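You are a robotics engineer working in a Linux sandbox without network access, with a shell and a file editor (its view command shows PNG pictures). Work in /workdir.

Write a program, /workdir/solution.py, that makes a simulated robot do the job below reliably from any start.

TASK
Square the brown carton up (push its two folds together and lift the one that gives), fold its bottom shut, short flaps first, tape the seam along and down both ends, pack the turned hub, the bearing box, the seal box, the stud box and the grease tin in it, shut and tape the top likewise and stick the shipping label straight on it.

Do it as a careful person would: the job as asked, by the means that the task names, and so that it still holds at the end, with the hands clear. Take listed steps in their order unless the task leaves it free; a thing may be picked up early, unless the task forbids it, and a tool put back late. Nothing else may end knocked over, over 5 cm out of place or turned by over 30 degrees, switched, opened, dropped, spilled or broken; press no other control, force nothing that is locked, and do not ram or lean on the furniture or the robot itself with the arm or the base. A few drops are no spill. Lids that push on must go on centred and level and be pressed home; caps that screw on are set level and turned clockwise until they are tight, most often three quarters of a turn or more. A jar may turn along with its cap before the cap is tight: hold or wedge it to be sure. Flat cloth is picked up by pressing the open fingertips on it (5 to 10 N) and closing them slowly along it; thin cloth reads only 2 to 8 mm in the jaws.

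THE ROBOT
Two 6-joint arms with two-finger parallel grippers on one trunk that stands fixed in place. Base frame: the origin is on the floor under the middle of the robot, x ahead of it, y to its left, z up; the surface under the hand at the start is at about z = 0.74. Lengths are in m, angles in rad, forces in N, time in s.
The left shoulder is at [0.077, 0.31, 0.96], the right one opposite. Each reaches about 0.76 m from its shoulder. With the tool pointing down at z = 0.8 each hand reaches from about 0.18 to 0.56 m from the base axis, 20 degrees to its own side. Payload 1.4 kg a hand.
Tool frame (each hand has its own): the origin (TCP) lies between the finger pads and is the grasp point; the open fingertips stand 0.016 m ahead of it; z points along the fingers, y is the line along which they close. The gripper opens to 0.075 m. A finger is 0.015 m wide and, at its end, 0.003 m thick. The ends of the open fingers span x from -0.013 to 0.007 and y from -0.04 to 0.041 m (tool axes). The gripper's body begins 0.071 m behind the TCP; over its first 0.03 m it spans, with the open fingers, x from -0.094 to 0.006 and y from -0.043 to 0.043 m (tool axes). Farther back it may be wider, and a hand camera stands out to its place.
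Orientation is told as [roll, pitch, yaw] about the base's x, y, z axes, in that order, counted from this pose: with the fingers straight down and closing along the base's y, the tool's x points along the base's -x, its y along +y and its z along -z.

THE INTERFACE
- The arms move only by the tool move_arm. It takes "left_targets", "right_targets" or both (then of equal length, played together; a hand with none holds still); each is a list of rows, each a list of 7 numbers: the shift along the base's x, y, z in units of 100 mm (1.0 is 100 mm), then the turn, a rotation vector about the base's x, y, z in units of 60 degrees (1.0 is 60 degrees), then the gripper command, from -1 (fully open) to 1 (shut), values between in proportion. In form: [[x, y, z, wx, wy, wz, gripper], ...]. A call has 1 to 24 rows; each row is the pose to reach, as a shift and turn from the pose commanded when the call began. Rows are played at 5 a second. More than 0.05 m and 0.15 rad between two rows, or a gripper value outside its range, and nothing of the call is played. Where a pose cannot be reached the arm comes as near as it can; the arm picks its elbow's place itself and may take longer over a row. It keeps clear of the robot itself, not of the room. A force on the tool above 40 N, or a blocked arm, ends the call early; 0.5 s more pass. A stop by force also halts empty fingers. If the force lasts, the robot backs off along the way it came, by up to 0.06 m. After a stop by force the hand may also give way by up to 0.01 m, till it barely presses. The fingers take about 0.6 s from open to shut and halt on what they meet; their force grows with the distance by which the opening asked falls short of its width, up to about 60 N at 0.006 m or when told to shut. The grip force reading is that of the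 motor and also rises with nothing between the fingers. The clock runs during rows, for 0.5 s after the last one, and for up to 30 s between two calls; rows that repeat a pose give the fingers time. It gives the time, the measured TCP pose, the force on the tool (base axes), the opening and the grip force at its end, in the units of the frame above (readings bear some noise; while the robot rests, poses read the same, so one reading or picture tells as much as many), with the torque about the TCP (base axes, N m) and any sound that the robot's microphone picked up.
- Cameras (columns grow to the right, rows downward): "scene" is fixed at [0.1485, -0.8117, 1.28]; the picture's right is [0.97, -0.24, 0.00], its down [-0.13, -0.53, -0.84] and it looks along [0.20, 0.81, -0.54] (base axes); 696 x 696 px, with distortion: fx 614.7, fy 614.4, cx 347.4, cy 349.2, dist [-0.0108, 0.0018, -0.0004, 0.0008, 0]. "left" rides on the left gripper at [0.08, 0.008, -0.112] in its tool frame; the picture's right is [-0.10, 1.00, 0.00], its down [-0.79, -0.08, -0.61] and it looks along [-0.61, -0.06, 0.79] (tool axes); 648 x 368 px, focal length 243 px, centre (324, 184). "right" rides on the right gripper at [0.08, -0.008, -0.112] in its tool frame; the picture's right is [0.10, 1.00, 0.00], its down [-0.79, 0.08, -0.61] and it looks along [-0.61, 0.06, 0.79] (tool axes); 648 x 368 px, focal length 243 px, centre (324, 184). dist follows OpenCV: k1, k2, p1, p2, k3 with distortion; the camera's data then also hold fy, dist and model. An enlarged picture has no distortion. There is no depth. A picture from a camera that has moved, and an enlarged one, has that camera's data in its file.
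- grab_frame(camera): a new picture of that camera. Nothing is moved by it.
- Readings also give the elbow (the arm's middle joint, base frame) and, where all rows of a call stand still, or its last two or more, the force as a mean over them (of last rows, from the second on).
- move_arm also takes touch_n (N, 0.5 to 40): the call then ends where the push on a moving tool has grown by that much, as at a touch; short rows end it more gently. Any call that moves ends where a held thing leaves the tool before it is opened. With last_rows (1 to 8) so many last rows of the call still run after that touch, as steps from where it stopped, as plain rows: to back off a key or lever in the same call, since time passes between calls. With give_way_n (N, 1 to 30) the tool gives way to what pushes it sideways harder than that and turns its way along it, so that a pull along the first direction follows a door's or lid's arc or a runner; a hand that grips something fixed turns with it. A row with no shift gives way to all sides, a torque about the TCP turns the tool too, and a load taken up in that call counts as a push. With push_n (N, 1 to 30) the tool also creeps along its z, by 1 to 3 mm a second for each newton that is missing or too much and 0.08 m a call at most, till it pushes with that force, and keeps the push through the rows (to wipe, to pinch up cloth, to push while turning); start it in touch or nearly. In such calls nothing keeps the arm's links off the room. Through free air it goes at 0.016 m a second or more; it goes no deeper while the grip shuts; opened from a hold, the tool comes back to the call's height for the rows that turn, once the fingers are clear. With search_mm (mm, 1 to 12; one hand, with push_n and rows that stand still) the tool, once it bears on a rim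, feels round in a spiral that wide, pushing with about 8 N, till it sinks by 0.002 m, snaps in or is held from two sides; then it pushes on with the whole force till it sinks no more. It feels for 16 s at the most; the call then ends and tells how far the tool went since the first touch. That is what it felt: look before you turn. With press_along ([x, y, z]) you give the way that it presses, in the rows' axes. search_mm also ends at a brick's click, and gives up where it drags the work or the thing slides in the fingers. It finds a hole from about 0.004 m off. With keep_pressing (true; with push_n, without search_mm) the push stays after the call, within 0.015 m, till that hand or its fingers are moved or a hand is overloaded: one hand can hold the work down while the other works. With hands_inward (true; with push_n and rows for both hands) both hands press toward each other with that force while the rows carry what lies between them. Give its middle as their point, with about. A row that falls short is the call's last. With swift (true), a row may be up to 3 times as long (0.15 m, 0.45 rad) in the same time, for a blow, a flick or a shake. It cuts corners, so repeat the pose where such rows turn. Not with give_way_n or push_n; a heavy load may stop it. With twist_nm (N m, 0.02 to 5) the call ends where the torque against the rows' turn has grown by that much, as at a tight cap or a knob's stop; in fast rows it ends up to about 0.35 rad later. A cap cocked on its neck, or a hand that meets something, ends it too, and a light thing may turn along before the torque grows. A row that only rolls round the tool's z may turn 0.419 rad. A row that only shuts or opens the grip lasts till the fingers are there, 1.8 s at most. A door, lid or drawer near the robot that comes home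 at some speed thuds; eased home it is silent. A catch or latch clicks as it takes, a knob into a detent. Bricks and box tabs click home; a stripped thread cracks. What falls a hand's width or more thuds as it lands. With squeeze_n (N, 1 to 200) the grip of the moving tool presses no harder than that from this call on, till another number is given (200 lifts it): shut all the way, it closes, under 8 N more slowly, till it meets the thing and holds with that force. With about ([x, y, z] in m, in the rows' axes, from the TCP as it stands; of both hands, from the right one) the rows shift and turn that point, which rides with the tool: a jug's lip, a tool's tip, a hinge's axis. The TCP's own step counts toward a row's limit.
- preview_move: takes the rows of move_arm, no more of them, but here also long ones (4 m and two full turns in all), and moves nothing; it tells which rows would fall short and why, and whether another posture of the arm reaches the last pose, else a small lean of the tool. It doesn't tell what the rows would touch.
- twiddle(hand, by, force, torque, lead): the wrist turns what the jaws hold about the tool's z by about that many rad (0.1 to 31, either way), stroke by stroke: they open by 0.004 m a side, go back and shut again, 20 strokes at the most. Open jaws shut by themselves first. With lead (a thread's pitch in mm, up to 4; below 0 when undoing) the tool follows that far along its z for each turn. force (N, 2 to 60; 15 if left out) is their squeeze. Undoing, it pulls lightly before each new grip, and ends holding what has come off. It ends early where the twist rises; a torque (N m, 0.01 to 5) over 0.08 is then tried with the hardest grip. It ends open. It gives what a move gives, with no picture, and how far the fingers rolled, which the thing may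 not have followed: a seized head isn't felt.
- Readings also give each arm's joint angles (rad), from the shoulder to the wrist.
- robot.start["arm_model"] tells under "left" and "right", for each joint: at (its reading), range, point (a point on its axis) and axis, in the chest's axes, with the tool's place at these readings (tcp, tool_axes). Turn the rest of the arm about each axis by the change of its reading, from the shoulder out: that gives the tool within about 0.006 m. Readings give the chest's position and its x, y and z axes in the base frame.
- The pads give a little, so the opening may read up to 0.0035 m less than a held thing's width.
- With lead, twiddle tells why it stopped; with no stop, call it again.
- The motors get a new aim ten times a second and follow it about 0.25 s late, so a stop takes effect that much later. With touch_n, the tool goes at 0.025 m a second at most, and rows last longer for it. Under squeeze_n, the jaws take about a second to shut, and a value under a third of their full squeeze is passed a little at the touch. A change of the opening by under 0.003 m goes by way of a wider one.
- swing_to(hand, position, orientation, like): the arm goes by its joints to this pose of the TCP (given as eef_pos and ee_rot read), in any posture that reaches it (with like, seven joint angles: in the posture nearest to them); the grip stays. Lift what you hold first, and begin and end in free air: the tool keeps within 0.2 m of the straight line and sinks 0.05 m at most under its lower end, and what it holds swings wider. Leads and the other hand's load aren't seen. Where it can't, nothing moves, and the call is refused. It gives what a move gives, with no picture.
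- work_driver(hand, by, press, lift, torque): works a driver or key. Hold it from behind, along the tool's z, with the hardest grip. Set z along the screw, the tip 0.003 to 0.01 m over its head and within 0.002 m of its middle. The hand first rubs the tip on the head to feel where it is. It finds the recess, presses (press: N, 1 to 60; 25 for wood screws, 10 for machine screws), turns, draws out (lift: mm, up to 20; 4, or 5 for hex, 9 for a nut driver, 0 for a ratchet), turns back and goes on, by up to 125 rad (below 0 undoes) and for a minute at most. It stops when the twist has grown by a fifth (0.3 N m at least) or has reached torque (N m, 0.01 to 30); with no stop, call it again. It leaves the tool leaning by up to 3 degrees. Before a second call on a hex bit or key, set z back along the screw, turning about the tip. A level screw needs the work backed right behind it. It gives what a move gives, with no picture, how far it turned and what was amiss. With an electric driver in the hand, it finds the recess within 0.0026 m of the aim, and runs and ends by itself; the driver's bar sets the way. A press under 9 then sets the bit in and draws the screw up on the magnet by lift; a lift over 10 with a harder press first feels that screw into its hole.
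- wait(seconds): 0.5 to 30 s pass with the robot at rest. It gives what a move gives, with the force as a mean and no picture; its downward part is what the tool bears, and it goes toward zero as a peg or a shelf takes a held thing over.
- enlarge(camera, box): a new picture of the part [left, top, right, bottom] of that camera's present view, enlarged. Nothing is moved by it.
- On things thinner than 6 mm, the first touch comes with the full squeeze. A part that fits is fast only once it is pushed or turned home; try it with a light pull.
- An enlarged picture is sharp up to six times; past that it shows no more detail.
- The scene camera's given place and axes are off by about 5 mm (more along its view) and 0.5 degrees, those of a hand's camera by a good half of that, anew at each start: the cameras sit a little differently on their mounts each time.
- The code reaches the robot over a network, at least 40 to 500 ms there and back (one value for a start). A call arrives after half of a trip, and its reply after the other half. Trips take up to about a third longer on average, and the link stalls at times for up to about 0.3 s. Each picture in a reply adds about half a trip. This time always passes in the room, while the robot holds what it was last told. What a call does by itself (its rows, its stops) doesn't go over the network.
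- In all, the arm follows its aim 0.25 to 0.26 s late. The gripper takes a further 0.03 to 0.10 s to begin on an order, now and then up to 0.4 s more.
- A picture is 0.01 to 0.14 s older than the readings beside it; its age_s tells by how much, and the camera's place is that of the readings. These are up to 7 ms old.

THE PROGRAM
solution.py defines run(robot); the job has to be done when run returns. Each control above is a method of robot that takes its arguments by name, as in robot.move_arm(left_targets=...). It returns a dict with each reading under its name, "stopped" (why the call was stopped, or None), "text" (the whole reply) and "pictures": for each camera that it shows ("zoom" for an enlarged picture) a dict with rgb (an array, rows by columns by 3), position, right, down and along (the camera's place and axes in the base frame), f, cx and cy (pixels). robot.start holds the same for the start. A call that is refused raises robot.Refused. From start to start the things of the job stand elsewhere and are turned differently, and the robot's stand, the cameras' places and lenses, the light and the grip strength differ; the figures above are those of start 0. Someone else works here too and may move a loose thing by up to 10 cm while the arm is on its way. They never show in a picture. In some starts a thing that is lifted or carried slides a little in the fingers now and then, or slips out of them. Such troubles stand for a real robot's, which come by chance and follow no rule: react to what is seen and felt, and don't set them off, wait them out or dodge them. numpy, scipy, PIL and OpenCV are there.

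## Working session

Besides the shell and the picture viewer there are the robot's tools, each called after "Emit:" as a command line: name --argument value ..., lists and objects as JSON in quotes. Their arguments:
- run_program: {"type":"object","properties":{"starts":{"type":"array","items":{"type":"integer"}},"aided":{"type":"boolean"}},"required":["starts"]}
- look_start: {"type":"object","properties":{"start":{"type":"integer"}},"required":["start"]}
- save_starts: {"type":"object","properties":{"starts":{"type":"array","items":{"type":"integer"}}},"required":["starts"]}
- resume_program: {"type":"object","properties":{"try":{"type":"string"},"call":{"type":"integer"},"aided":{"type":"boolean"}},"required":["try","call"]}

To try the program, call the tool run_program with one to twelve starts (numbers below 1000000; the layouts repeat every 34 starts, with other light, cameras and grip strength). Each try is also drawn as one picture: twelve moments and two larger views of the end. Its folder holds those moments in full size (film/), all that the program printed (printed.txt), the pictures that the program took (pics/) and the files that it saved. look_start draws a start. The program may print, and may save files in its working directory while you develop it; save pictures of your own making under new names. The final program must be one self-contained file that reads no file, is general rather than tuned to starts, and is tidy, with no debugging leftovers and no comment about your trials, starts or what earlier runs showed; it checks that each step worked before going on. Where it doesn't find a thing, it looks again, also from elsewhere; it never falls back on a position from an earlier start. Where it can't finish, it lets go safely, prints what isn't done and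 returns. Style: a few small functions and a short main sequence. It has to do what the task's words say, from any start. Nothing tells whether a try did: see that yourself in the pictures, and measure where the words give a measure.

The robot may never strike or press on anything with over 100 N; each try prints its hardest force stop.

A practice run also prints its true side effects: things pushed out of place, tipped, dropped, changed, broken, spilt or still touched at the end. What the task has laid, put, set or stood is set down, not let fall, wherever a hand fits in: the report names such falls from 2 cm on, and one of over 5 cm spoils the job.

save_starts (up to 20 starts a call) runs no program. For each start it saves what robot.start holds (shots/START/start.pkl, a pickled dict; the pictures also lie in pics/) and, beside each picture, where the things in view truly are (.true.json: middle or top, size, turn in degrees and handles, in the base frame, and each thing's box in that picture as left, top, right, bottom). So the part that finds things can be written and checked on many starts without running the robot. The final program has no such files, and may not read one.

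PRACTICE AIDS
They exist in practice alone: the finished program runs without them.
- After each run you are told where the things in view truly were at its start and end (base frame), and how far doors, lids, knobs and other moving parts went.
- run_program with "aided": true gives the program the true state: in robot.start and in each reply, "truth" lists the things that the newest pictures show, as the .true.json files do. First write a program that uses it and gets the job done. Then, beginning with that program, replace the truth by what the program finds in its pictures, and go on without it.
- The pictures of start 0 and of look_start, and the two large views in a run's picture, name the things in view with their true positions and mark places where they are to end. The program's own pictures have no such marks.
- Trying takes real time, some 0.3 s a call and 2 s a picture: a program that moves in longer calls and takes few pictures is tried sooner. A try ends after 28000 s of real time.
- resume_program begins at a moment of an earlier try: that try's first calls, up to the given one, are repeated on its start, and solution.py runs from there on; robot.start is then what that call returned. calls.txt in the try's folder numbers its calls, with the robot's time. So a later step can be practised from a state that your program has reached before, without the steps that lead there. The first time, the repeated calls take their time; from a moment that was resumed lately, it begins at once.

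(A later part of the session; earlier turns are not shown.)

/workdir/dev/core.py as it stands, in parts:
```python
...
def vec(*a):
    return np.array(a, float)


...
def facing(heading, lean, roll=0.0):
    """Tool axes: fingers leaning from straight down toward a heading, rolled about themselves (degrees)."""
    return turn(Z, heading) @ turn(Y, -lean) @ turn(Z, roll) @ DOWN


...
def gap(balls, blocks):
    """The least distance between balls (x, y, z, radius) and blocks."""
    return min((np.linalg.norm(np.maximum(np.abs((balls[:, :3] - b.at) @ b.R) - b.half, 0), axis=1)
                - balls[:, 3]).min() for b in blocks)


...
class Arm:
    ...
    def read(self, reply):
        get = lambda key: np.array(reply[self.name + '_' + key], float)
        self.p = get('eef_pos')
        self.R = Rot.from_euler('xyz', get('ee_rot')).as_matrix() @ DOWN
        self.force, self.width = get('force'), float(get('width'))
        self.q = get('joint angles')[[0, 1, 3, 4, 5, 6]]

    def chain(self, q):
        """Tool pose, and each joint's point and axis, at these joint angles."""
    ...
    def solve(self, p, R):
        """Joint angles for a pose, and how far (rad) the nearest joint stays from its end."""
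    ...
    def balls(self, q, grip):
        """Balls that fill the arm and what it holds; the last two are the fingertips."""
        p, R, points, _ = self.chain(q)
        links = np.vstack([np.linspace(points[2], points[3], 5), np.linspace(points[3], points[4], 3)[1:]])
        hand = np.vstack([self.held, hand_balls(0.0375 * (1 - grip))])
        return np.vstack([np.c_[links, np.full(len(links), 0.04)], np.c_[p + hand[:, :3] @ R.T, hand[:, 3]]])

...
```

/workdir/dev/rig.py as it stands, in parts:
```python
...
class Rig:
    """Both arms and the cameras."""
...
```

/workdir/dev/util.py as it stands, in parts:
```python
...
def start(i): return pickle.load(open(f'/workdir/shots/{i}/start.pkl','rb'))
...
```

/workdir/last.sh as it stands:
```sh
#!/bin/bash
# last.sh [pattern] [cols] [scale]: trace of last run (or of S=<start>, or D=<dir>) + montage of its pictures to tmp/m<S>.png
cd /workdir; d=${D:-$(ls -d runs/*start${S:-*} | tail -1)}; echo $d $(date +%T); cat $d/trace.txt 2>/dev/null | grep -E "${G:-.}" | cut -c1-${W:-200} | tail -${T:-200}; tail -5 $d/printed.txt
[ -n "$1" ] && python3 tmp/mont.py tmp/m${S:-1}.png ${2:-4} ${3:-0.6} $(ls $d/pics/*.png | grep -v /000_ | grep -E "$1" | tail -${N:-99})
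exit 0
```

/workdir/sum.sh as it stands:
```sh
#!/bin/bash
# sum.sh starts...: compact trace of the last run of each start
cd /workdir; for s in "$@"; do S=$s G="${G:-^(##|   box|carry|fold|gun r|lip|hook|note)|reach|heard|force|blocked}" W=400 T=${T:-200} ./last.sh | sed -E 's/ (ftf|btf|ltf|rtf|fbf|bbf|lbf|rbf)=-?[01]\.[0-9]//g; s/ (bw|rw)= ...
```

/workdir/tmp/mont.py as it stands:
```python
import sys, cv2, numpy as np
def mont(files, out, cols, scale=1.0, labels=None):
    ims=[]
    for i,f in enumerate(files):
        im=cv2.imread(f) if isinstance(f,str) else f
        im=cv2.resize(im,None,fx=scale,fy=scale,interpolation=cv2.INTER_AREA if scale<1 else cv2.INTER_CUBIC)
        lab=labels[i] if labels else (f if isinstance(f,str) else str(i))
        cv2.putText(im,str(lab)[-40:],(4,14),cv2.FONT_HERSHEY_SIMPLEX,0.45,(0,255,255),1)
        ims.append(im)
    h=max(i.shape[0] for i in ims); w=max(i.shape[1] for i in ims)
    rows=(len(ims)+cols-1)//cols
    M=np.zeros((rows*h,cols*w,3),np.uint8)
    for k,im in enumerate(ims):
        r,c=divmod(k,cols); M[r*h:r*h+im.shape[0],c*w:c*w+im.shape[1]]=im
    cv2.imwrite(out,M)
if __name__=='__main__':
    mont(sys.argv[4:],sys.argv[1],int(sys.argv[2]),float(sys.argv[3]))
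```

Emit:
run_program --starts '[7,35,59]' --aided true

```text
start 7: the program ran to its end; ended at 55 s after 35 calls; force stops 0; side effects: none; picture: runs/036_start7/film.png
truly, at the start (base frame, m): brown carton middle [0.45, -0.125, 0.742], turned -90.0 degrees; turned hub middle [0.49, 0.199, 0.755], turned 74.0 degrees; brown carton inside top [0.41, -0.125, 0.818], turned -90.0 degrees; bearing box middle [0.346, 0.024, 0.75], turned 169.0 degrees; seal box middle [0.321, 0.172, 0.751], turned 34.0 degrees; stud box middle [0.478, 0.04, 0.754], turned -144.0 degrees; grease tin middle [0.338, 0.253, 0.753], turned -25.0 degrees; shipping label middle [0.568, 0.11, 0.815], turned -90.0 degrees; brown carton left bottom flap middle [0.37, -0.095, 0.748], turned to 0.0 degrees (shut 90.0, open 0.0); brown carton front bottom flap middle [0.366, -0.125, 0.742], turned to 0.0 degrees (shut 90.0, open 0.0); brown carton left wall middle [0.45, -0.095, 0.748], turned to 2.0 degrees (shut 90.0, open 0.0); brown carton back bottom flap middle [0.366, -0.275, 0.751], turned to 0.0 degrees (shut 90.0, open 0.0); brown carton right bottom flap middle [0.37, -0.305, 0.744], turned to -0.0 degrees (shut 90.0, open 0.0); brown carton back wall middle [0.45, -0.275, 0.751], turned to 178.0 degrees (shut 90.0, open 0.0); brown carton left top flap middle [0.53, -0.095, 0.748], turned to 0.0 degrees (shut 90.0, open 0.0); brown carton front top flap middle [0.534, -0.125, 0.742], turned to 0.0 degrees (shut 90.0, open 0.0)
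truly, at the end (base frame, m): brown carton middle [0.487, -0.021, 0.757], turned -94.0 degrees; turned hub middle [0.49, 0.199, 0.755], turned 74.0 degrees; brown carton inside top [0.447, -0.03, 0.833], turned -94.0 degrees; bearing box middle [0.331, 0.078, 0.75], turned -142.0 degrees; seal box middle [0.321, 0.172, 0.751], turned 34.0 degrees; stud box middle [0.484, 0.097, 0.754], turned 161.0 degrees; grease tin middle [0.338, 0.253, 0.753], turned -25.0 degrees; shipping label middle [0.578, 0.141, 0.815], turned -96.0 degrees; brown carton back bottom flap middle [0.394, -0.166, 0.761], turned to -0.0 degrees (shut 90.0, open 0.0); brown carton right bottom flap middle [0.396, -0.195, 0.742], turned to 0.7 degrees (shut 90.0, open 0.0); brown carton front bottom flap middle [0.404, -0.016, 0.757], turned to 0.7 degrees (shut 90.0, open 0.0); brown carton left bottom flap middle [0.409, 0.013, 0.776], turned to -0.7 degrees (shut 90.0, open 0.0); brown carton back wall middle [0.477, -0.172, 0.761], turned to 171.7 degrees (shut 90.0, open 0.0); brown carton right wall middle [0.475, -0.2, 0.742], turned to 8.3 degrees (shut 90.0, open 0.0); brown carton left wall middle [0.489, 0.007, 0.776], turned to 8.3 degrees (shut 90.0, open 0.0); brown carton back top flap middle [0.561, -0.177, 0.761], turned to -0.1 degrees (shut 90.0, open 0.0)
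truly, parts that move: brown carton left bottom flap turns from 90 (shut) to 0 (open) degrees: 0 at the start, -1 to 0.4 on the way, -0.7 at the end; brown carton front bottom flap turns from 90 (shut) to 0 (open) degrees: 0 at the start, -0.1 to 1.8 on the way, 0.7 at the end; brown carton left wall turns from 90 (shut) to 0 (open) degrees: 2 at the start, 2 to 17 on the way, 8.3 at the end; brown carton back bottom flap turns from 90 (shut) to 0 (open) degrees: 0 at the start, 0 to 2.9 on the way, -0 at the end; brown carton right bottom flap turns from 90 (shut) to 0 (open) degrees: -0 at the start, -2 to 0.7 on the way, 0.7 at the end; brown carton back wall turns from 90 (shut) to 0 (open) degrees: 178 at the start, 163 to 178 on the way, 171.7 at the end; brown carton left top flap turns from 90 (shut) to 0 (open) degrees: 0 at the start, 0 to 0 on the way, 0 at the end; brown carton front top flap turns from 90 (shut) to 0 (open) degrees: 0 at the start, 0 to 0 on the way, 0 at the end

start 35: the program ran to its end; ended at 135 s after 71 calls; force stops 0; side effects: none; picture: runs/036_start35/film.png
truly, at the start (base frame, m): brown carton middle [0.422, -0.204, 0.742], turned -124.0 degrees; turned hub middle [0.276, 0.132, 0.755], turned -112.0 degrees; brown carton inside top [0.389, -0.181, 0.818], turned -124.0 degrees; bearing box middle [0.42, 0.119, 0.75], turned -180.0 degrees; seal box middle [0.285, 0.216, 0.751], turned 161.0 degrees; stud box middle [0.367, 0.0, 0.754], turned -52.0 degrees; grease tin middle [0.547, 0.185, 0.753], turned 9.0 degrees; shipping label middle [0.553, 0.052, 0.815], turned -78.0 degrees; brown carton left bottom flap middle [0.373, -0.134, 0.748], turned to 0.0 degrees (shut 90.0, open 0.0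); brown carton front bottom flap middle [0.352, -0.157, 0.742], turned to 0.0 degrees (shut 90.0, open 0.0); brown carton left wall middle [0.439, -0.179, 0.748], turned to 2.0 degrees (shut 90.0, open 0.0); brown carton back bottom flap middle [0.268, -0.281, 0.751], turned to 0.0 degrees (shut 90.0, open 0.0); brown carton back wall middle [0.338, -0.328, 0.751], turned to 178.0 degrees (shut 90.0, open 0.0); brown carton left top flap middle [0.505, -0.224, 0.748], turned to 0.0 degrees (shut 90.0, open 0.0); brown carton front top flap middle [0.491, -0.251, 0.742], turned to 0.0 degrees (shut 90.0, open 0.0); brown carton right bottom flap middle [0.255, -0.308, 0.744], turned to -0.0 degrees (shut 90.0, open 0.0)
truly, at the end (base frame, m): brown carton middle [0.317, -0.184, 0.742], turned -86.0 degrees; turned hub middle [0.276, 0.132, 0.755], turned -112.0 degrees; bearing box middle [0.42, 0.119, 0.75], turned -180.0 degrees; seal box middle [0.285, 0.216, 0.751], turned 161.0 degrees; stud box middle [0.365, 0.001, 0.754], turned -55.0 degrees; grease tin middle [0.547, 0.185, 0.753], turned 9.0 degrees; shipping label middle [0.553, 0.052, 0.815], turned -78.0 degrees; brown carton back top flap middle [0.4, -0.178, 0.886], turned to 14.3 degrees (shut 90.0, open 0.0); brown carton back wall middle [0.317, -0.184, 0.895], turned to 90.1 degrees (shut 90.0, open 0.0); brown carton left top flap middle [0.389, -0.072, 0.819], turned to -0.2 degrees (shut 90.0, open 0.0); brown carton right top flap middle [0.405, -0.286, 0.818], turned to -1.4 degrees (shut 90.0, open 0.0); brown carton left wall middle [0.309, -0.078, 0.819], turned to 89.9 degrees (shut 90.0, open 0.0); brown carton right wall middle [0.325, -0.291, 0.819], turned to 89.9 degrees (shut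 90.0, open 0.0); brown carton back bottom flap middle [0.234, -0.19, 0.895], turned to 1.3 degrees (shut 90.0, open 0.0); brown carton left bottom flap middle [0.23, -0.084, 0.819], turned to 0.4 degrees (shut 90.0, open 0.0); brown carton right bottom flap middle [0.245, -0.297, 0.818], turned to -0.0 degrees (shut 90.0, open 0.0)
truly, parts that move: brown carton left bottom flap turns from 90 (shut) to 0 (open) degrees: 0 at the start, -1.3 to 0.4 on the way, 0.4 at the end; brown carton front bottom flap turns from 90 (shut) to 0 (open) degrees: 0 at the start, -0.1 to 0.1 on the way, 0 at the end; brown carton left wall turns from 90 (shut) to 0 (open) degrees: 2 at the start, 2 to 94.6 on the way, 89.9 at the end; brown carton back bottom flap turns from 90 (shut) to 0 (open) degrees: 0 at the start, -1 to 7 on the way, 1.3 at the end; brown carton back wall turns from 90 (shut) to 0 (open) degrees: 178 at the start, 45 to 178 on the way, 90.1 at the end; brown carton left top flap turns from 90 (shut) to 0 (open) degrees: 0 at the start, -0.2 to 6.2 on the way, -0.2 at the end; brown carton front top flap turns from 90 (shut) to 0 (open) degrees: 0 at the start, 0 to 5.4 on the way, 5.4 at the end; brown carton right bottom flap turns from 90 (shut) to 0 (open) degrees: -0 at the start, -0 to -0 on the way, -0 at the end

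start 59: the program ran to its end; ended at 148 s after 82 calls; force stops 0; side effects: none; picture: runs/036_start59/film.png
truly, at the start (base frame, m): brown carton middle [0.458, -0.148, 0.742], turned -90.0 degrees; turned hub middle [0.463, 0.252, 0.755], turned 162.0 degrees; brown carton inside top [0.418, -0.148, 0.818], turned -90.0 degrees; bearing box middle [0.614, 0.219, 0.75], turned 138.0 degrees; seal box middle [0.363, 0.161, 0.751], turned 166.0 degrees; stud box middle [0.463, 0.052, 0.754], turned -57.0 degrees; grease tin middle [0.339, 0.003, 0.753], turned -130.0 degrees; shipping label middle [0.604, 0.104, 0.815], turned -95.0 degrees; brown carton back bottom flap middle [0.375, -0.299, 0.751], turned to 0.0 degrees (shut 90.0, open 0.0); brown carton front bottom flap middle [0.374, -0.149, 0.742], turned to 0.0 degrees (shut 90.0, open 0.0); brown carton left bottom flap middle [0.377, -0.118, 0.748], turned to 0.0 degrees (shut 90.0, open 0.0); brown carton back wall middle [0.459, -0.298, 0.751], turned to 178.0 degrees (shut 90.0, open 0.0); brown carton right bottom flap middle [0.379, -0.329, 0.744], turned to -0.0 degrees (shut 90.0, open 0.0); brown carton left wall middle [0.457, -0.118, 0.748], turned to 2.0 degrees (shut 90.0, open 0.0); brown carton right wall middle [0.459, -0.328, 0.744], turned to 2.0 degrees (shut 90.0, open 0.0); brown carton back top flap middle [0.542, -0.297, 0.751], turned to 0.0 degrees (shut 90.0, open 0.0)
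truly, at the end (base frame, m): brown carton middle [0.377, -0.291, 0.861], turned -35.0 degrees; turned hub middle [0.463, 0.252, 0.755], turned 162.0 degrees; brown carton inside top [0.421, -0.228, 0.901], turned -35.0 degrees; seal box middle [0.363, 0.161, 0.751], turned 166.0 degrees; stud box middle [0.463, 0.052, 0.754], turned -57.0 degrees; grease tin middle [0.339, 0.003, 0.753], turned -130.0 degrees; shipping label middle [0.604, 0.104, 0.815], turned -95.0 degrees; brown carton back bottom flap middle [0.468, -0.173, 0.945], turned to 6.7 degrees (shut 90.0, open 0.0); brown carton front bottom flap middle [0.393, -0.267, 0.932], turned to 49.3 degrees (shut 90.0, open 0.0); brown carton left bottom flap middle [0.366, -0.192, 0.903], turned to 90.1 degrees (shut 90.0, open 0.0); brown carton right bottom flap middle [0.481, -0.268, 0.903], turned to 90.0 degrees (shut 90.0, open 0.0); brown carton back wall middle [0.47, -0.169, 0.861], turned to 92.6 degrees (shut 90.0, open 0.0); brown carton left wall middle [0.336, -0.169, 0.861], turned to 87.4 degrees (shut 90.0, open 0.0); brown carton right wall middle [0.511, -0.291, 0.861], turned to 87.4 degrees (shut 90.0, open 0.0); brown carton back top flap middle [0.471, -0.168, 0.778], turned to -1.2 degrees (shut 90.0, open 0.0); brown carton front top flap middle [0.377, -0.29, 0.778], turned to 1.2 degrees (shut 90.0, open 0.0)
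truly, parts that move: brown carton back bottom flap turns from 90 (shut) to 0 (open) degrees: 0 at the start, 0 to 18.2 on the way, 6.7 at the end; brown carton front bottom flap turns from 90 (shut) to 0 (open) degrees: 0 at the start, -0.1 to 90.3 on the way, 49.3 at the end; brown carton left bottom flap turns from 90 (shut) to 0 (open) degrees: 0 at the start, 0 to 151.2 on the way, 90.1 at the end; brown carton back wall turns from 90 (shut) to 0 (open) degrees: 178 at the start, 45 to 178 on the way, 92.6 at the end; brown carton right bottom flap turns from 90 (shut) to 0 (open) degrees: -0 at the start, -0 to 149.5 on the way, 90 at the end; brown carton left wall turns from 90 (shut) to 0 (open) degrees: 2 at the start, 2 to 135 on the way, 87.4 at the end; brown carton right wall turns from 90 (shut) to 0 (open) degrees: 2 at the start, 2 to 135 on the way, 87.4 at the end; brown carton back top flap turns from 90 (shut) to 0 (open) degrees: 0 at the start, -1.9 to 0.9 on the way, -1.2 at the end
```

```bash
cd /workdir; ./sum.sh 7 35 59
```

```text
runs/036_start7 16:05:44
## 004 flat z0.742 tilt 0 lw=2.0 | box [ 0.45  -0.125] -90.0 off [-75.  50.] 0
## 016 flat z0.742 tilt 0 lw=2.0 | box [ 0.45  -0.127] -90.0 off [2. 9.] 0
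hook 23.000000000000025 0.07584136696348667
lip height -0.08242641159428299
## 028 flat z0.742 tilt 0 lw=2.0 | box [ 0.47  -0.133] -94.0 off [ 6. 20.] -4
## 034 flat z0.742 tilt 0 lw=17.0 | box [ 0.471 -0.132] -94.0 off [-1.  1.] 0
## 043 lying z0.757 tilt 8 lw=8.3 | box [0.492 0.052] -94.0 off [-186.    9.] 0

runs/036_start35 16:05:44
## 004 flat z0.742 tilt 0 lw=2.0 | box [ 0.422 -0.204] -124.0 off [ 4. 22.] -34
## 016 flat z0.742 tilt 0 lw=2.0 | box [ 0.408 -0.202] -93.0 off [-2. -2.] -3
hook 32.99999999999999 0.15
lip height 0.053159317496609404
## 029 flat z0.742 tilt 0 lw=2.0 | box [ 0.418 -0.204] -94.0 off [ 1. 10.] -1
## 035 flat z0.742 tilt 0 lw=18.3 | box [ 0.419 -0.202] -94.0 off [-2.  1.] 0
## 044 lying z0.742 tilt 0 lw=77.8 | box [ 0.42  -0.184] -93.0 off [-20.   0.] 1
carry left (65, 60) 0.19
carry right (76.0, 60, -45) 0.20
L t65 at 262,-211,844 e -166,-167,-151 d 41,25,40 F 0,0,-1 w60.4  left row 2 (row 2: the arm would meet the other arm; short by 0.033 m and 0.017 rad) right hand out of r
R t65 at 387,-374,903 e -25,-49,88 d -15,30,-19 F 2,-2,1 w0.0  left row 2 (row 2: the arm would meet the other arm; short by 0.033 m and 0.017 rad) right hand out of reac
## 057 down z0.742 tilt 0 lw=90.0 | box [ 0.552 -0.234] -130.0 off [ 76. 136.] -45
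carry left (55, 70) -0.28
carry right (57.5, 70, 0) 0.20
## 074 down z0.742 tilt 0 lw=90.0 | box [ 0.41  -0.174] -85.0 off [ 4. -0.] 0
fold left (0, 55, 0) 0.06
fold right (-10, 35, 0) 0.06
## 082 45 z0.742 tilt 0 lw=90.0
## 086 max z0.746 tilt 5 btf=29.0 ftf=5.4 lw=94.6 rtf=-2.8
## 089 down z0.742 tilt 0 btf=14.3 lw=89.9 | box [ 0.39  -0.179] -86.0 off [  3. -20.] -1

runs/036_start59 16:05:44
## 004 flat z0.742 tilt 0 lw=2.0 | box [ 0.458 -0.148] -90.0 off [-52.  58.] 0
## 015 flat z0.742 tilt 0 lw=2.0 | box [ 0.463 -0.149] -89.0 off [ 1. -2.] 1
hook 23.000000000000025 0.1474012727509774
lip height 0.06733112723400492
## 026 flat z0.742 tilt 0 lw=2.0 | box [ 0.476 -0.153] -91.0 off [ 4. 13.] -2
## 032 flat z0.742 tilt 0 lw=17.4 | box [ 0.476 -0.152] -91.0 off [-1. -0.] 0
## 041 lying z0.742 tilt 0 lw=67.9 | box [ 0.477 -0.122] -90.0 off [-31.   0.] 1
carry left (65, 60) 0.20
carry right (77.5, 60, -45) 0.20
## 057 down z0.861 tilt 90 lw=95.6 | box [ 0.455 -0.183] -89.0 off [13.  4.] -4
fold left (10, 55, -20) -0.24
fold right (-10, 35, 0) 0.06
## 065 45 z0.861 tilt 90 lbf=51.6 lw=90.0 rbf=45.8
## 069 max z0.861 tilt 90 lbf=151.1 lw=88.7 rbf=149.5
## 072 down z0.861 tilt 90 lbf=90.0 lw=88.8 rbf=89.8 | box [ 0.456 -0.173] -90.0 off [-9.  1.] -1
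carry left (65, 0) 0.20
carry right (80.0, 50, -45) 0.13
## 085 down z0.861 tilt 90 lbf=89.9 lw=90.6 rbf=89.6 | box [ 0.446 -0.201] -51.0 off [5. 3.] -1
fold left (55, 55, -20) 0.06
fold right (45, 55, 0) 0.06
## 095 45 z0.861 tilt 90 bbf=13.0 fbf=40.0 ftf=2.6 lbf=89.8 lw=87.4 rbf=89.6
## 098 max z0.861 tilt 90 bbf=18.2 fbf=90.3 ftf=4.5 lbf=90.1 lw=87.6 rbf=90.1
## 101 down z0.861 tilt 90 bbf=6.7 fbf=49.3 lbf=90.1 lw=87.4 rbf=90.0 | box [ 0.416 -0.229] -35.0 off [  3. -40.] 16
```

```bash
cd /workdir; grep -A14 "lip height" runs/036_start7/trace.txt | cut -c1-100; grep -A6 "carry right" runs/036_start35/trace.txt | head -7| cut -c1-250; grep -A22 "fold right (45" runs/036_start59/trace.txt | cut -c1-100; python3 tmp/mont.py tmp/m1.png 5 0.5 $(ls runs/036_start59/pics/*zoom*.png | tail -8) $(ls runs/036_start35/pics/*zoom*.png | head -1) runs/036_start7/film/$(ls runs/036_start7/film | sed -n 10p)
```

```text
lip height -0.08242641159428299
## 028 flat front [0.47, -0.133, 0.742] yaw -94.0 tilt 0 bbf=0.0 bw=178.0 fbf=-0.1 lbf=0.4 lw=2.0 rb
   box [ 0.47  -0.133] -94.0 off [ 6. 20.] -4
R t31 at 419,-404,761 e -2,2,-2 d 0,0,0 F 1,1,0 w40.1 
R t32 at 421,-404,744 e 0,1,1 d 0,0,0 F 0,0,3 w39.7 
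R t34 at 420,-381,741 e -3,-2,-2 d 0,1,0 F -1,-4,1 w40.2 
R t37 at 422,-374,780 e 1,-6,-10 d -1,-1,0 F -1,-5,0 w40.3 
## 034 flat front [0.471, -0.132, 0.742] yaw -94.0 tilt 0 bbf=0.0 bw=163.0 fbf=-0.1 lbf=0.4 lw=17.0 
   box [ 0.471 -0.132] -94.0 off [-1.  1.] 0
R t40 at 432,-300,855 e 7,4,-9 d 0,-1,0 F -2,-2,-2 w40.2 
R t44 at 440,-123,829 e 3,7,2 d 1,-1,0 F 0,0,0 w40.2 
R t53 at 424,-307,868 e -1,1,-3 d -1,0,0 F -3,1,0 w40.2 
L t55 at 317,-138,787 e 1,2,-4 d 0,0,0 F 0,3,0 w0.1 
R t55 at 422,-332,909 e -1,0,-5 d 0,1,0 F -1,0,-1 w40.2 
## 043 lying front [0.487, -0.021, 0.757] yaw -94.0 tilt 8 bbf=-0.0 btf=-0.1 bw=171.7 fbf=0.7 lbf=-0
carry right (76.0, 60, -45) 0.20
L t65 at 262,-211,844 e -166,-167,-151 d 41,25,40 F 0,0,-1 w60.4  left hand out of reach, approached as far as the arm can:row 2 (row 2: the arm would meet the other arm; short by 0.033 m and 0.017 rad) right hand out of reach, approached as far as t
R t65 at 387,-374,903 e -25,-49,88 d -15,30,-19 F 2,-2,1 w0.0  left hand out of reach, approached as far as the arm can:row 2 (row 2: the arm would meet the other arm; short by 0.033 m and 0.017 rad) right hand out of reach, approached as far as the 
L t67 at 427,-60,820 e 0,-1,5 d 0,0,0 F -2,0,3 w60.4 
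R t67 at 413,-309,816 e -1,1,1 d 0,0,1 F -1,1,1 w0.0 
L t68 at 425,-60,815 e -1,0,0 d 0,0,0 F -1,1,-1 w60.4 
L t70 at 414,-93,826 e -11,-14,11 d -2,-1,-4 F 1,0,1 w60.4 
fold right (45, 55, 0) 0.06
L t132 at 519,-140,1022 e 0,-1,4 d 0,0,0 F -5,2,-2 w0.1 
R t132 at 367,-269,1012 e 2,-2,-1 d 0,0,0 F 1,0,0 w0.0 
L t133 at 525,-136,1016 e -1,0,2 d 0,0,0 F -4,2,-2 w0.1 
R t133 at 367,-269,1012 e 2,-2,-1 d 0,0,0 F 1,1,0 w0.0 
L t134 at 524,-137,970 e -2,-1,7 d 0,0,0 F -1,1,0 w0.1 
R t134 at 364,-267,965 e -1,0,2 d 0,0,0 F -1,-1,0 w0.0 
L t135 at 525,-137,963 e -1,-1,-1 d 0,0,0 F 0,1,0 w0.1 
R t135 at 365,-267,963 e 0,0,0 d 0,0,0 F -1,1,1 w0.0 
L t136 at 526,-137,962 e 0,-1,-2 d 0,0,0 F -2,1,0 w0.1 
L t137 at 526,-136,959 e 0,0,-4 d 0,0,0 F 1,-1,0 w0.1 
L t141 at 489,-158,948 e 21,15,-4 d 1,-2,2 F 4,6,2 w0.1 
R t141 at 414,-228,952 e -9,1,1 d 1,2,0 F -5,-3,4 w0.0 
## 095 45 front [0.381, -0.252, 0.861] yaw -48.0 tilt 90 bbf=13.0 btf=-1.1 bw=92.6 fbf=40.0 ftf=2.6 
L t143 at 469,-154,911 e 26,17,2 d 0,-2,4 F 8,0,8 w0.1 
R t143 at 422,-233,910 e -26,-1,1 d -1,6,-1 F -5,-1,8 w0.0 
## 098 max front [0.377, -0.275, 0.861] yaw -40.0 tilt 90 bbf=18.2 btf=-1.9 bw=92.4 fbf=90.3 ftf=4.5
shot 098 folded
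L t148 at 490,-162,998 e 1,2,-7 d 0,0,0 F 4,-4,1 w0.1 
R t148 at 401,-238,1000 e -1,1,-6 d 0,1,0 F -2,1,-1 w0.0 
## 101 down front [0.377, -0.291, 0.861] yaw -35.0 tilt 90 bbf=6.7 btf=-1.2 bw=92.6 fbf=49.3 ftf=1.2
   box [ 0.416 -0.229] -35.0 off [  3. -40.] 16
```

View /workdir/tmp/m1.png

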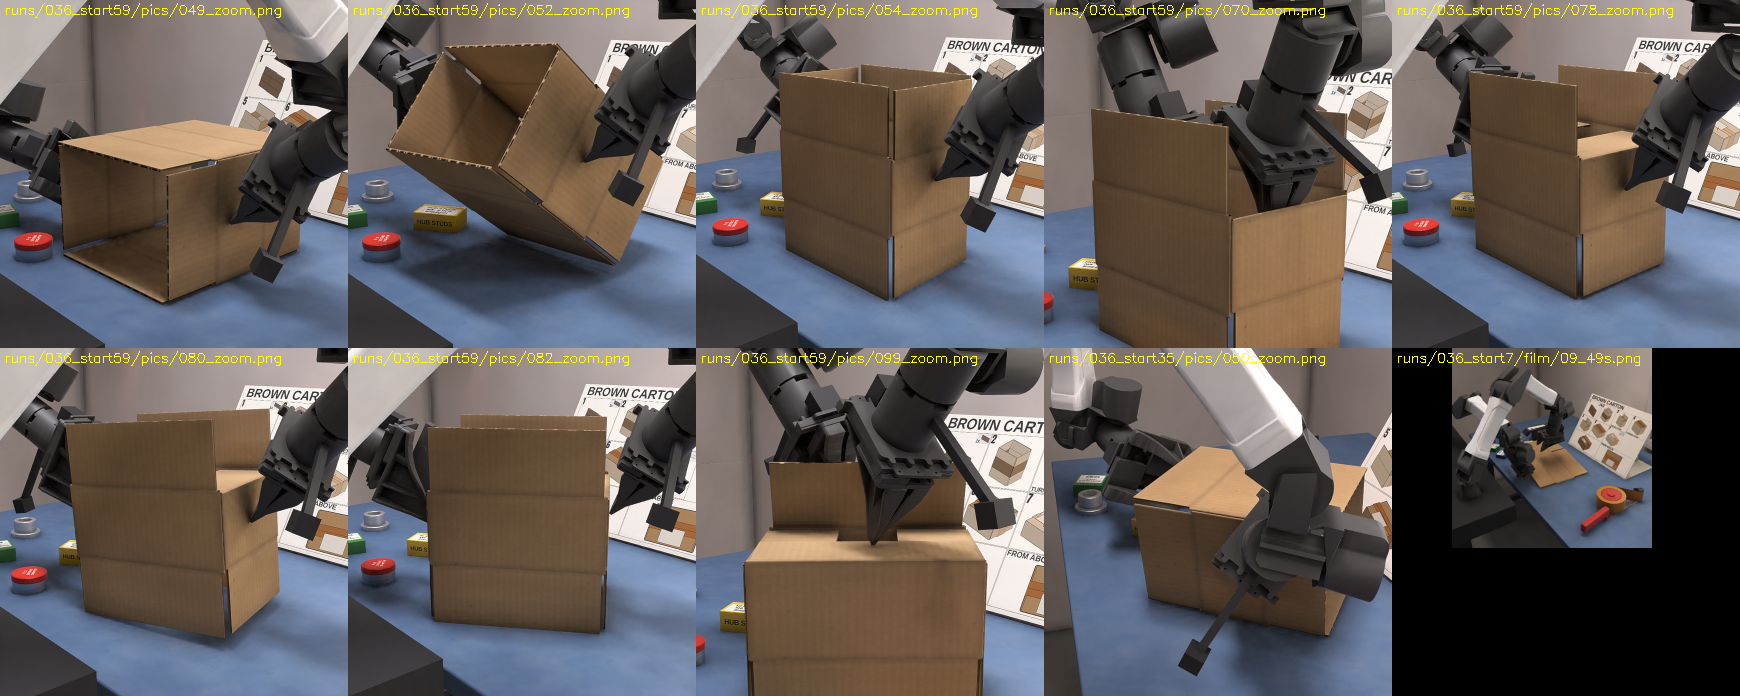

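```bash
cd /workdir
cat > tmp/r10.py <<'EOF'
import sys; sys.path.insert(0,'/workdir/dev')
exec(open('/workdir/dev/core.py').read()); exec(open('/workdir/dev/rig.py').read())
import pickle
np.set_printoptions(precision=3,suppress=True,linewidth=200)
s=pickle.load(open('/workdir/shots/1/start.pkl','rb'))
class Rb: start=s
rig=Rig(Rb); L,R=rig.arms
print(L.points, R.points)
def g(at,Rm):
    q,room=L.solve(at-Rm@L.tip,Rm); p,RR,pts,ax=L.chain(q); b=L.balls(q,1)
    return round(room,2), round(gap(b,[rig.blocks['bench']]),3), pts[2:].round(3).tolist()
for at,h,l in (((.25,-.146,.797),-3,28),((.253,-.197,.797),-3,28),((.27,-.22,.746),-3,28),((.278,-.22,.746),-3,28)): print(at,g(vec(*at),facing(h,l,-90)))
for h in (0,-15,-30):
  for l in (36,40,45): print(h,l,g(vec(.322,-.22,.746),facing(h,l,-90))[:2])
EOF
python3 tmp/r10.py
```

```text
[[0.06  0.3   0.919]
 [0.078 0.309 0.96 ]
 [0.101 0.322 1.223]
 [0.324 0.438 1.194]
 [0.359 0.456 1.12 ]
 [0.323 0.438 1.085]] [[ 0.06  -0.3    0.919]
 [ 0.078 -0.291  0.96 ]
 [ 0.113 -0.274  1.221]
 [ 0.336 -0.164  1.262]
 [ 0.371 -0.146  1.188]
 [ 0.336 -0.163  1.153]]
(0.25, -0.146, 0.797) (0.62, np.float64(0.01), [[0.11, 0.062, 1.101], [0.16, -0.175, 1.031], [0.17, -0.223, 0.963], [0.179, -0.186, 0.927]])
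(0.253, -0.197, 0.797) (-0.19, np.float64(0.011), [[0.114, 0.024, 0.996], [0.162, -0.221, 1.031], [0.172, -0.269, 0.962], [0.181, -0.232, 0.926]])
(0.27, -0.22, 0.746) (-0.36, np.float64(0.013), [[0.121, 0.023, 0.97], [0.175, -0.223, 0.979], [0.185, -0.272, 0.912], [0.193, -0.234, 0.875]])
(0.278, -0.22, 0.746) (-0.37, np.float64(0.02), [[0.124, 0.024, 0.97], [0.182, -0.222, 0.979], [0.193, -0.27, 0.912], [0.201, -0.233, 0.875]])
0 36 (-0.43, np.float64(0.027))
0 40 (-0.4, np.float64(0.016))
0 45 (-0.36, np.float64(0.002))
-15 36 (0.19, np.float64(0.028))
-15 40 (0.33, np.float64(0.016))
-15 45 (0.46, np.float64(0.001))
-30 36 (0.69, np.float64(0.029))
-30 40 (0.79, np.float64(0.017))
-30 45 (0.89, np.float64(0.003))
```

```bash
cd /workdir; ls; wc -l dev/*.py; cat dev/core.py
```

```text
__pycache__
dev
last.sh
mk.sh
pics
runs
shots
solution.py
start0
sum.sh
tmp
  154 dev/box.py
  228 dev/core.py
   54 dev/dbg.py
   27 dev/e.py
   37 dev/e_long.py
   24 dev/e_short.py
    6 dev/e_sq.py
    8 dev/exp1.py
   19 dev/ik.py
  166 dev/rig.py
   74 dev/st.py
  120 dev/tape.py
   47 dev/truth.py
   18 dev/util.py
  982 total
from collections import namedtuple

import numpy as np
import cv2
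from scipy.sparse.csgraph import shortest_path
from scipy.spatial.transform import Rotation as Rot

TABLE = 0.74
DOWN = np.diag([-1.0, 1.0, -1.0])
X, Y, Z = np.eye(3)
OPEN, SHUT = -1.0, 1.0
FINGERTIP = 0.016 * Z
Aim = namedtuple('Aim', 'at R grip push', defaults=(None, None, None, np.zeros(3)))
Block = namedtuple('Block', 'at R half')
STIFFNESS = np.array([80.0, 80.0, 80.0, 10.0, 10.0, 10.0])


def vec(*a):
    return np.array(a, float)


def unit(v):
    return np.asarray(v, float) / np.linalg.norm(v)


def turn(axis, degrees):
    return Rot.from_rotvec(unit(axis) * np.radians(degrees)).as_matrix()


def rotvec(matrix):
    return Rot.from_matrix(matrix).as_rotvec()


def facing(heading, lean, roll=0.0):
    """Tool axes: fingers leaning from straight down toward a heading, rolled about themselves (degrees)."""
    return turn(Z, heading) @ turn(Y, -lean) @ turn(Z, roll) @ DOWN


def heading(v):
    return np.degrees(np.arctan2(v[1], v[0]))


def sincos(degrees):
    return np.sin(np.radians(degrees)), np.cos(np.radians(degrees))


def gap(balls, blocks):
    """The least distance between balls (x, y, z, radius) and blocks."""
    return min((np.linalg.norm(np.maximum(np.abs((balls[:, :3] - b.at) @ b.R) - b.half, 0), axis=1)
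                - balls[:, 3]).min() for b in blocks)


class Spot:
    """A place on the table with a heading: u runs along it (a), v to its left (n), z up."""

    def __init__(self, at, degrees):
        self.at, self.heading, self.R = vec(at[0], at[1], TABLE), float(degrees), turn(Z, degrees)
        self.a, self.n = self.R[:, 0], self.R[:, 1]

    def __call__(self, u=0.0, v=0.0, z=0.0):
        return self.at + self.R @ (u, v, z)

    def block(self, size, u=0.0, v=0.0):
        return Block(self(u, v, size[2] / 2), self.R, vec(*size) / 2)

    def toward(self, other, share):
        return Spot(self.at + share * (other.at - self.at), self.heading + share * (other.heading - self.heading))


def jaws(width):
    """Gripper command for an opening in metres."""
    return float(np.clip(1 - 2 * width / 0.075, -1, 1))


def hand_balls(width):
    """Balls that fill a hand, in its own axes; the last two are the fingertips."""
    body = [(-0.044, 0, -0.167, 0.038), (-0.044, 0, -0.125, 0.034), (0.08, 0, -0.112, 0.019), (0.035, 0, -0.112, 0.012)]
    body += [(x, y, -0.086, 0.02) for x in (-0.077, -0.044, -0.011) for y in (-0.026, 0.026)]
    fingers = ((-0.055, -0.055, 0.016), (-0.012, -0.05, 0.016), (-0.03, -0.03, 0.012), (-0.006, -0.02, 0.011),
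               (-0.003, 0.008, 0.008))
    return np.array(body + [(x, side * max(width / 2 - r / 2, 0.003), z, r) for x, z, r in fingers for side in (1, -1)])


class Arm:
    """One arm: its readings, the pose last commanded and its kinematics."""

    def __init__(self, name, start):
        self.name = name
        model = start['arm_model'][name]
        real = [0, 1, 3, 4, 5, 6]
        chest, axes = vec(*start['chest position']), np.array(start['chest axes']).T
        self.zero = np.array(model['at'])[real]
        self.limits = np.array(model['range'])[real]
        self.points = np.array(model['point'])[real] @ axes.T + chest
        self.axes = np.array([unit(a) for a in np.array(model['axis'])[real] @ axes.T])
        self.home = (axes @ model['tcp'] + chest,
                     Rot.from_matrix(axes @ np.array(model['tool_axes']).T).as_matrix())
        self.shoulder = vec(*self.points[0, :2], self.points[1, 2])
        self.read(start)
        self.tip, self.load, self.held = FINGERTIP, None, np.zeros((0, 4))
        self.reset(jaws(self.width))

    def read(self, reply):
        get = lambda key: np.array(reply[self.name + '_' + key], float)
        self.p = get('eef_pos')
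        self.R = Rot.from_euler('xyz', get('ee_rot')).as_matrix() @ DOWN
        self.force, self.width = get('force'), float(get('width'))
        self.q = get('joint angles')[[0, 1, 3, 4, 5, 6]]

    def chain(self, q):
        """Tool pose, and each joint's point and axis, at these joint angles."""
        R, t, points, axes = np.eye(3), np.zeros(3), [], []
        for point, axis, angle in zip(self.points, self.axes, q - self.zero):
            points.append(R @ point + t)
            axes.append(R @ axis)
            step = cv2.Rodrigues(axis * angle)[0]
            t = t + R @ (point - step @ point)
            R = R @ step
        return R @ self.home[0] + t, R @ self.home[1], np.array(points), np.array(axes)

    def solve(self, p, R):
        """Joint angles for a pose, and how far (rad) the nearest joint stays from its end."""
        x, z = R[:, 0], R[:, 2]
        wrist = p - 0.1665 * z - 0.0437 * x - self.shoulder
        swing = np.arctan2(wrist[1], wrist[0])
        out = vec(np.cos(swing), np.sin(swing), 0)
        pitch = np.arctan2(-z[2], z @ out)
        far, high = wrist @ out - 0.0738 * np.cos(pitch) - 0.02, wrist[2] + 0.0738 * np.sin(pitch)
        stretch = (far ** 2 + high ** 2 - 0.264 ** 2 - 0.2522 ** 2) / (2 * 0.264 * 0.2522)
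        bend = np.arccos(np.clip(stretch, -1, 1))
        upper = np.arctan2(high, far) + np.arctan2(0.2522 * np.sin(bend), 0.264 + 0.2522 * np.cos(bend))
        side = np.sin(pitch) * out + np.cos(pitch) * Z
        mirror = np.sign(self.axes[0, 2])
        q = vec(mirror * swing, np.pi / 2 - upper, bend + 0.2402, pitch + upper - bend - 0.2402,
                np.pi / 2 - mirror * np.arcsin(np.clip(z @ np.cross(Z, out), -1, 1)),
                mirror * np.arctan2(np.cross(x, side) @ z, -side @ x))
        room = min((q - self.limits[:, 0]).min(), (self.limits[:, 1] - q).min(), bend - 0.15)
        return q, float(room if stretch < 1 else 1 - stretch - 0.15)

    def balls(self, q, grip):
        """Balls that fill the arm and what it holds; the last two are the fingertips."""
        p, R, points, _ = self.chain(q)
        links = np.vstack([np.linspace(points[2], points[3], 5), np.linspace(points[3], points[4], 3)[1:]])
        hand = np.vstack([self.held, hand_balls(0.0375 * (1 - grip))])
        return np.vstack([np.c_[links, np.full(len(links), 0.04)], np.c_[p + hand[:, :3] @ R.T, hand[:, 3]]])

    def reachable(self, aim):
        """The aim with the tool turned as little as it takes to bring it within reach."""
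        R = aim.R
        for _ in range(40):
            p = aim.at - R @ self.tip
            q, room = self.solve(p, R)
            if room >= 0.03:
                break
            if q[2] < 0.43:
                R = turn(np.cross(R[:, 2], aim.at - self.shoulder), 2) @ R
            else:
                R = self.chain(np.clip(q, *(self.limits + vec(0.035, -0.035)).T))[1]
        return aim._replace(R=R)

    def bearing(self, p, R, loads):
        """The pose to command so that the soft joints stand at (p, R) while they exert (force, point) loads."""
        q = np.clip(self.solve(p, R)[0], *self.limits.T)
        here, faced, points, axes = self.chain(q)
        torque = sum(np.cross(axes, at - points) @ force for force, at in loads)
        there, turned = self.chain(np.clip(q + torque / STIFFNESS, *self.limits.T))[:2]
        return p + there - here, turned @ faced.T @ R

    def tool(self, aim):
        """The tool's pose for an aim of the working tip."""
        return aim.at - aim.R @ self.tip, aim.R

    def command(self, aim):
        """The pose to command for an aim, allowing for the load, the push and the known offset."""
        (p, R), loads = self.tool(aim), []
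        if self.load:
            loads.append((self.load[0] * Z, p + R @ self.load[1]))
        if aim.push.any():
            loads.append((aim.push, aim.at))
        if loads:
            p, R = self.bearing(p, R, loads)
        return p + self.trim[:3], Rot.from_rotvec(self.trim[3:]).as_matrix() @ R

    def work_with(self, tip, load=None, held=()):
        """From now on aims place this point of the tool; load is a weight and where it hangs, held its balls."""
        self.aim = self.aim._replace(at=self.aim.at + self.aim.R @ (tip - self.tip))
        self.tip, self.load, self.held = tip, load, np.reshape(held, (-1, 4))

    def reset(self, grip):
        self.aim, self.sent, self.trim = Aim(self.at, self.R, grip), (self.p, self.R), np.zeros(6)

    @property
    def at(self):
        return self.p + self.R @ self.tip


class Camera:
    """A picture with the place of the camera that took it."""

    def __init__(self, picture):
        self.rgb = np.asarray(picture['rgb'])
        self.at = np.array(picture['position'], float)
        axes = np.array([picture[k] for k in ('right', 'down', 'along')], float).T
        self.R = Rot.from_matrix(axes).as_matrix()
        self.K = np.array([[picture['f'], 0, picture['cx']],
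                           [0, picture.get('fy', picture['f']), picture['cy']], [0, 0, 1.0]])
        self.dist = np.array(picture.get('dist', np.zeros(5)), float)

    def project(self, points):
        points = np.asarray(points, float)
        c = (points.reshape(-1, 3) - self.at) @ self.R
        x, y = (c[:, :2] / np.maximum(c[:, 2:], 1e-4)).T
        k1, k2, p1, p2, k3 = self.dist
        r2 = np.minimum(x * x + y * y, 4.0)
        gain = 1 + r2 * (k1 + r2 * (k2 + r2 * k3))
        u = x * gain + 2 * p1 * x * y + p2 * (r2 + 2 * x * x)
        v = y * gain + p1 * (r2 + 2 * y * y) + 2 * p2 * x * y
        uv = np.c_[u, v] * np.diag(self.K)[:2] + self.K[:2, 2] - 0.5
        return uv.reshape(points.shape[:-1] + (2,))

    def rays(self, pixels):
        pixels = np.asarray(pixels, float).reshape(-1, 1, 2) + 0.5
        flat = cv2.undistortPoints(pixels, self.K, self.dist).reshape(-1, 2)
        return np.c_[flat, np.ones(len(flat))] @ self.R.T

    def on_plane(self, pixels, z):
        rays = self.rays(pixels)
        return self.at + rays * ((z - self.at[2]) / rays[:, 2])[:, None]
```

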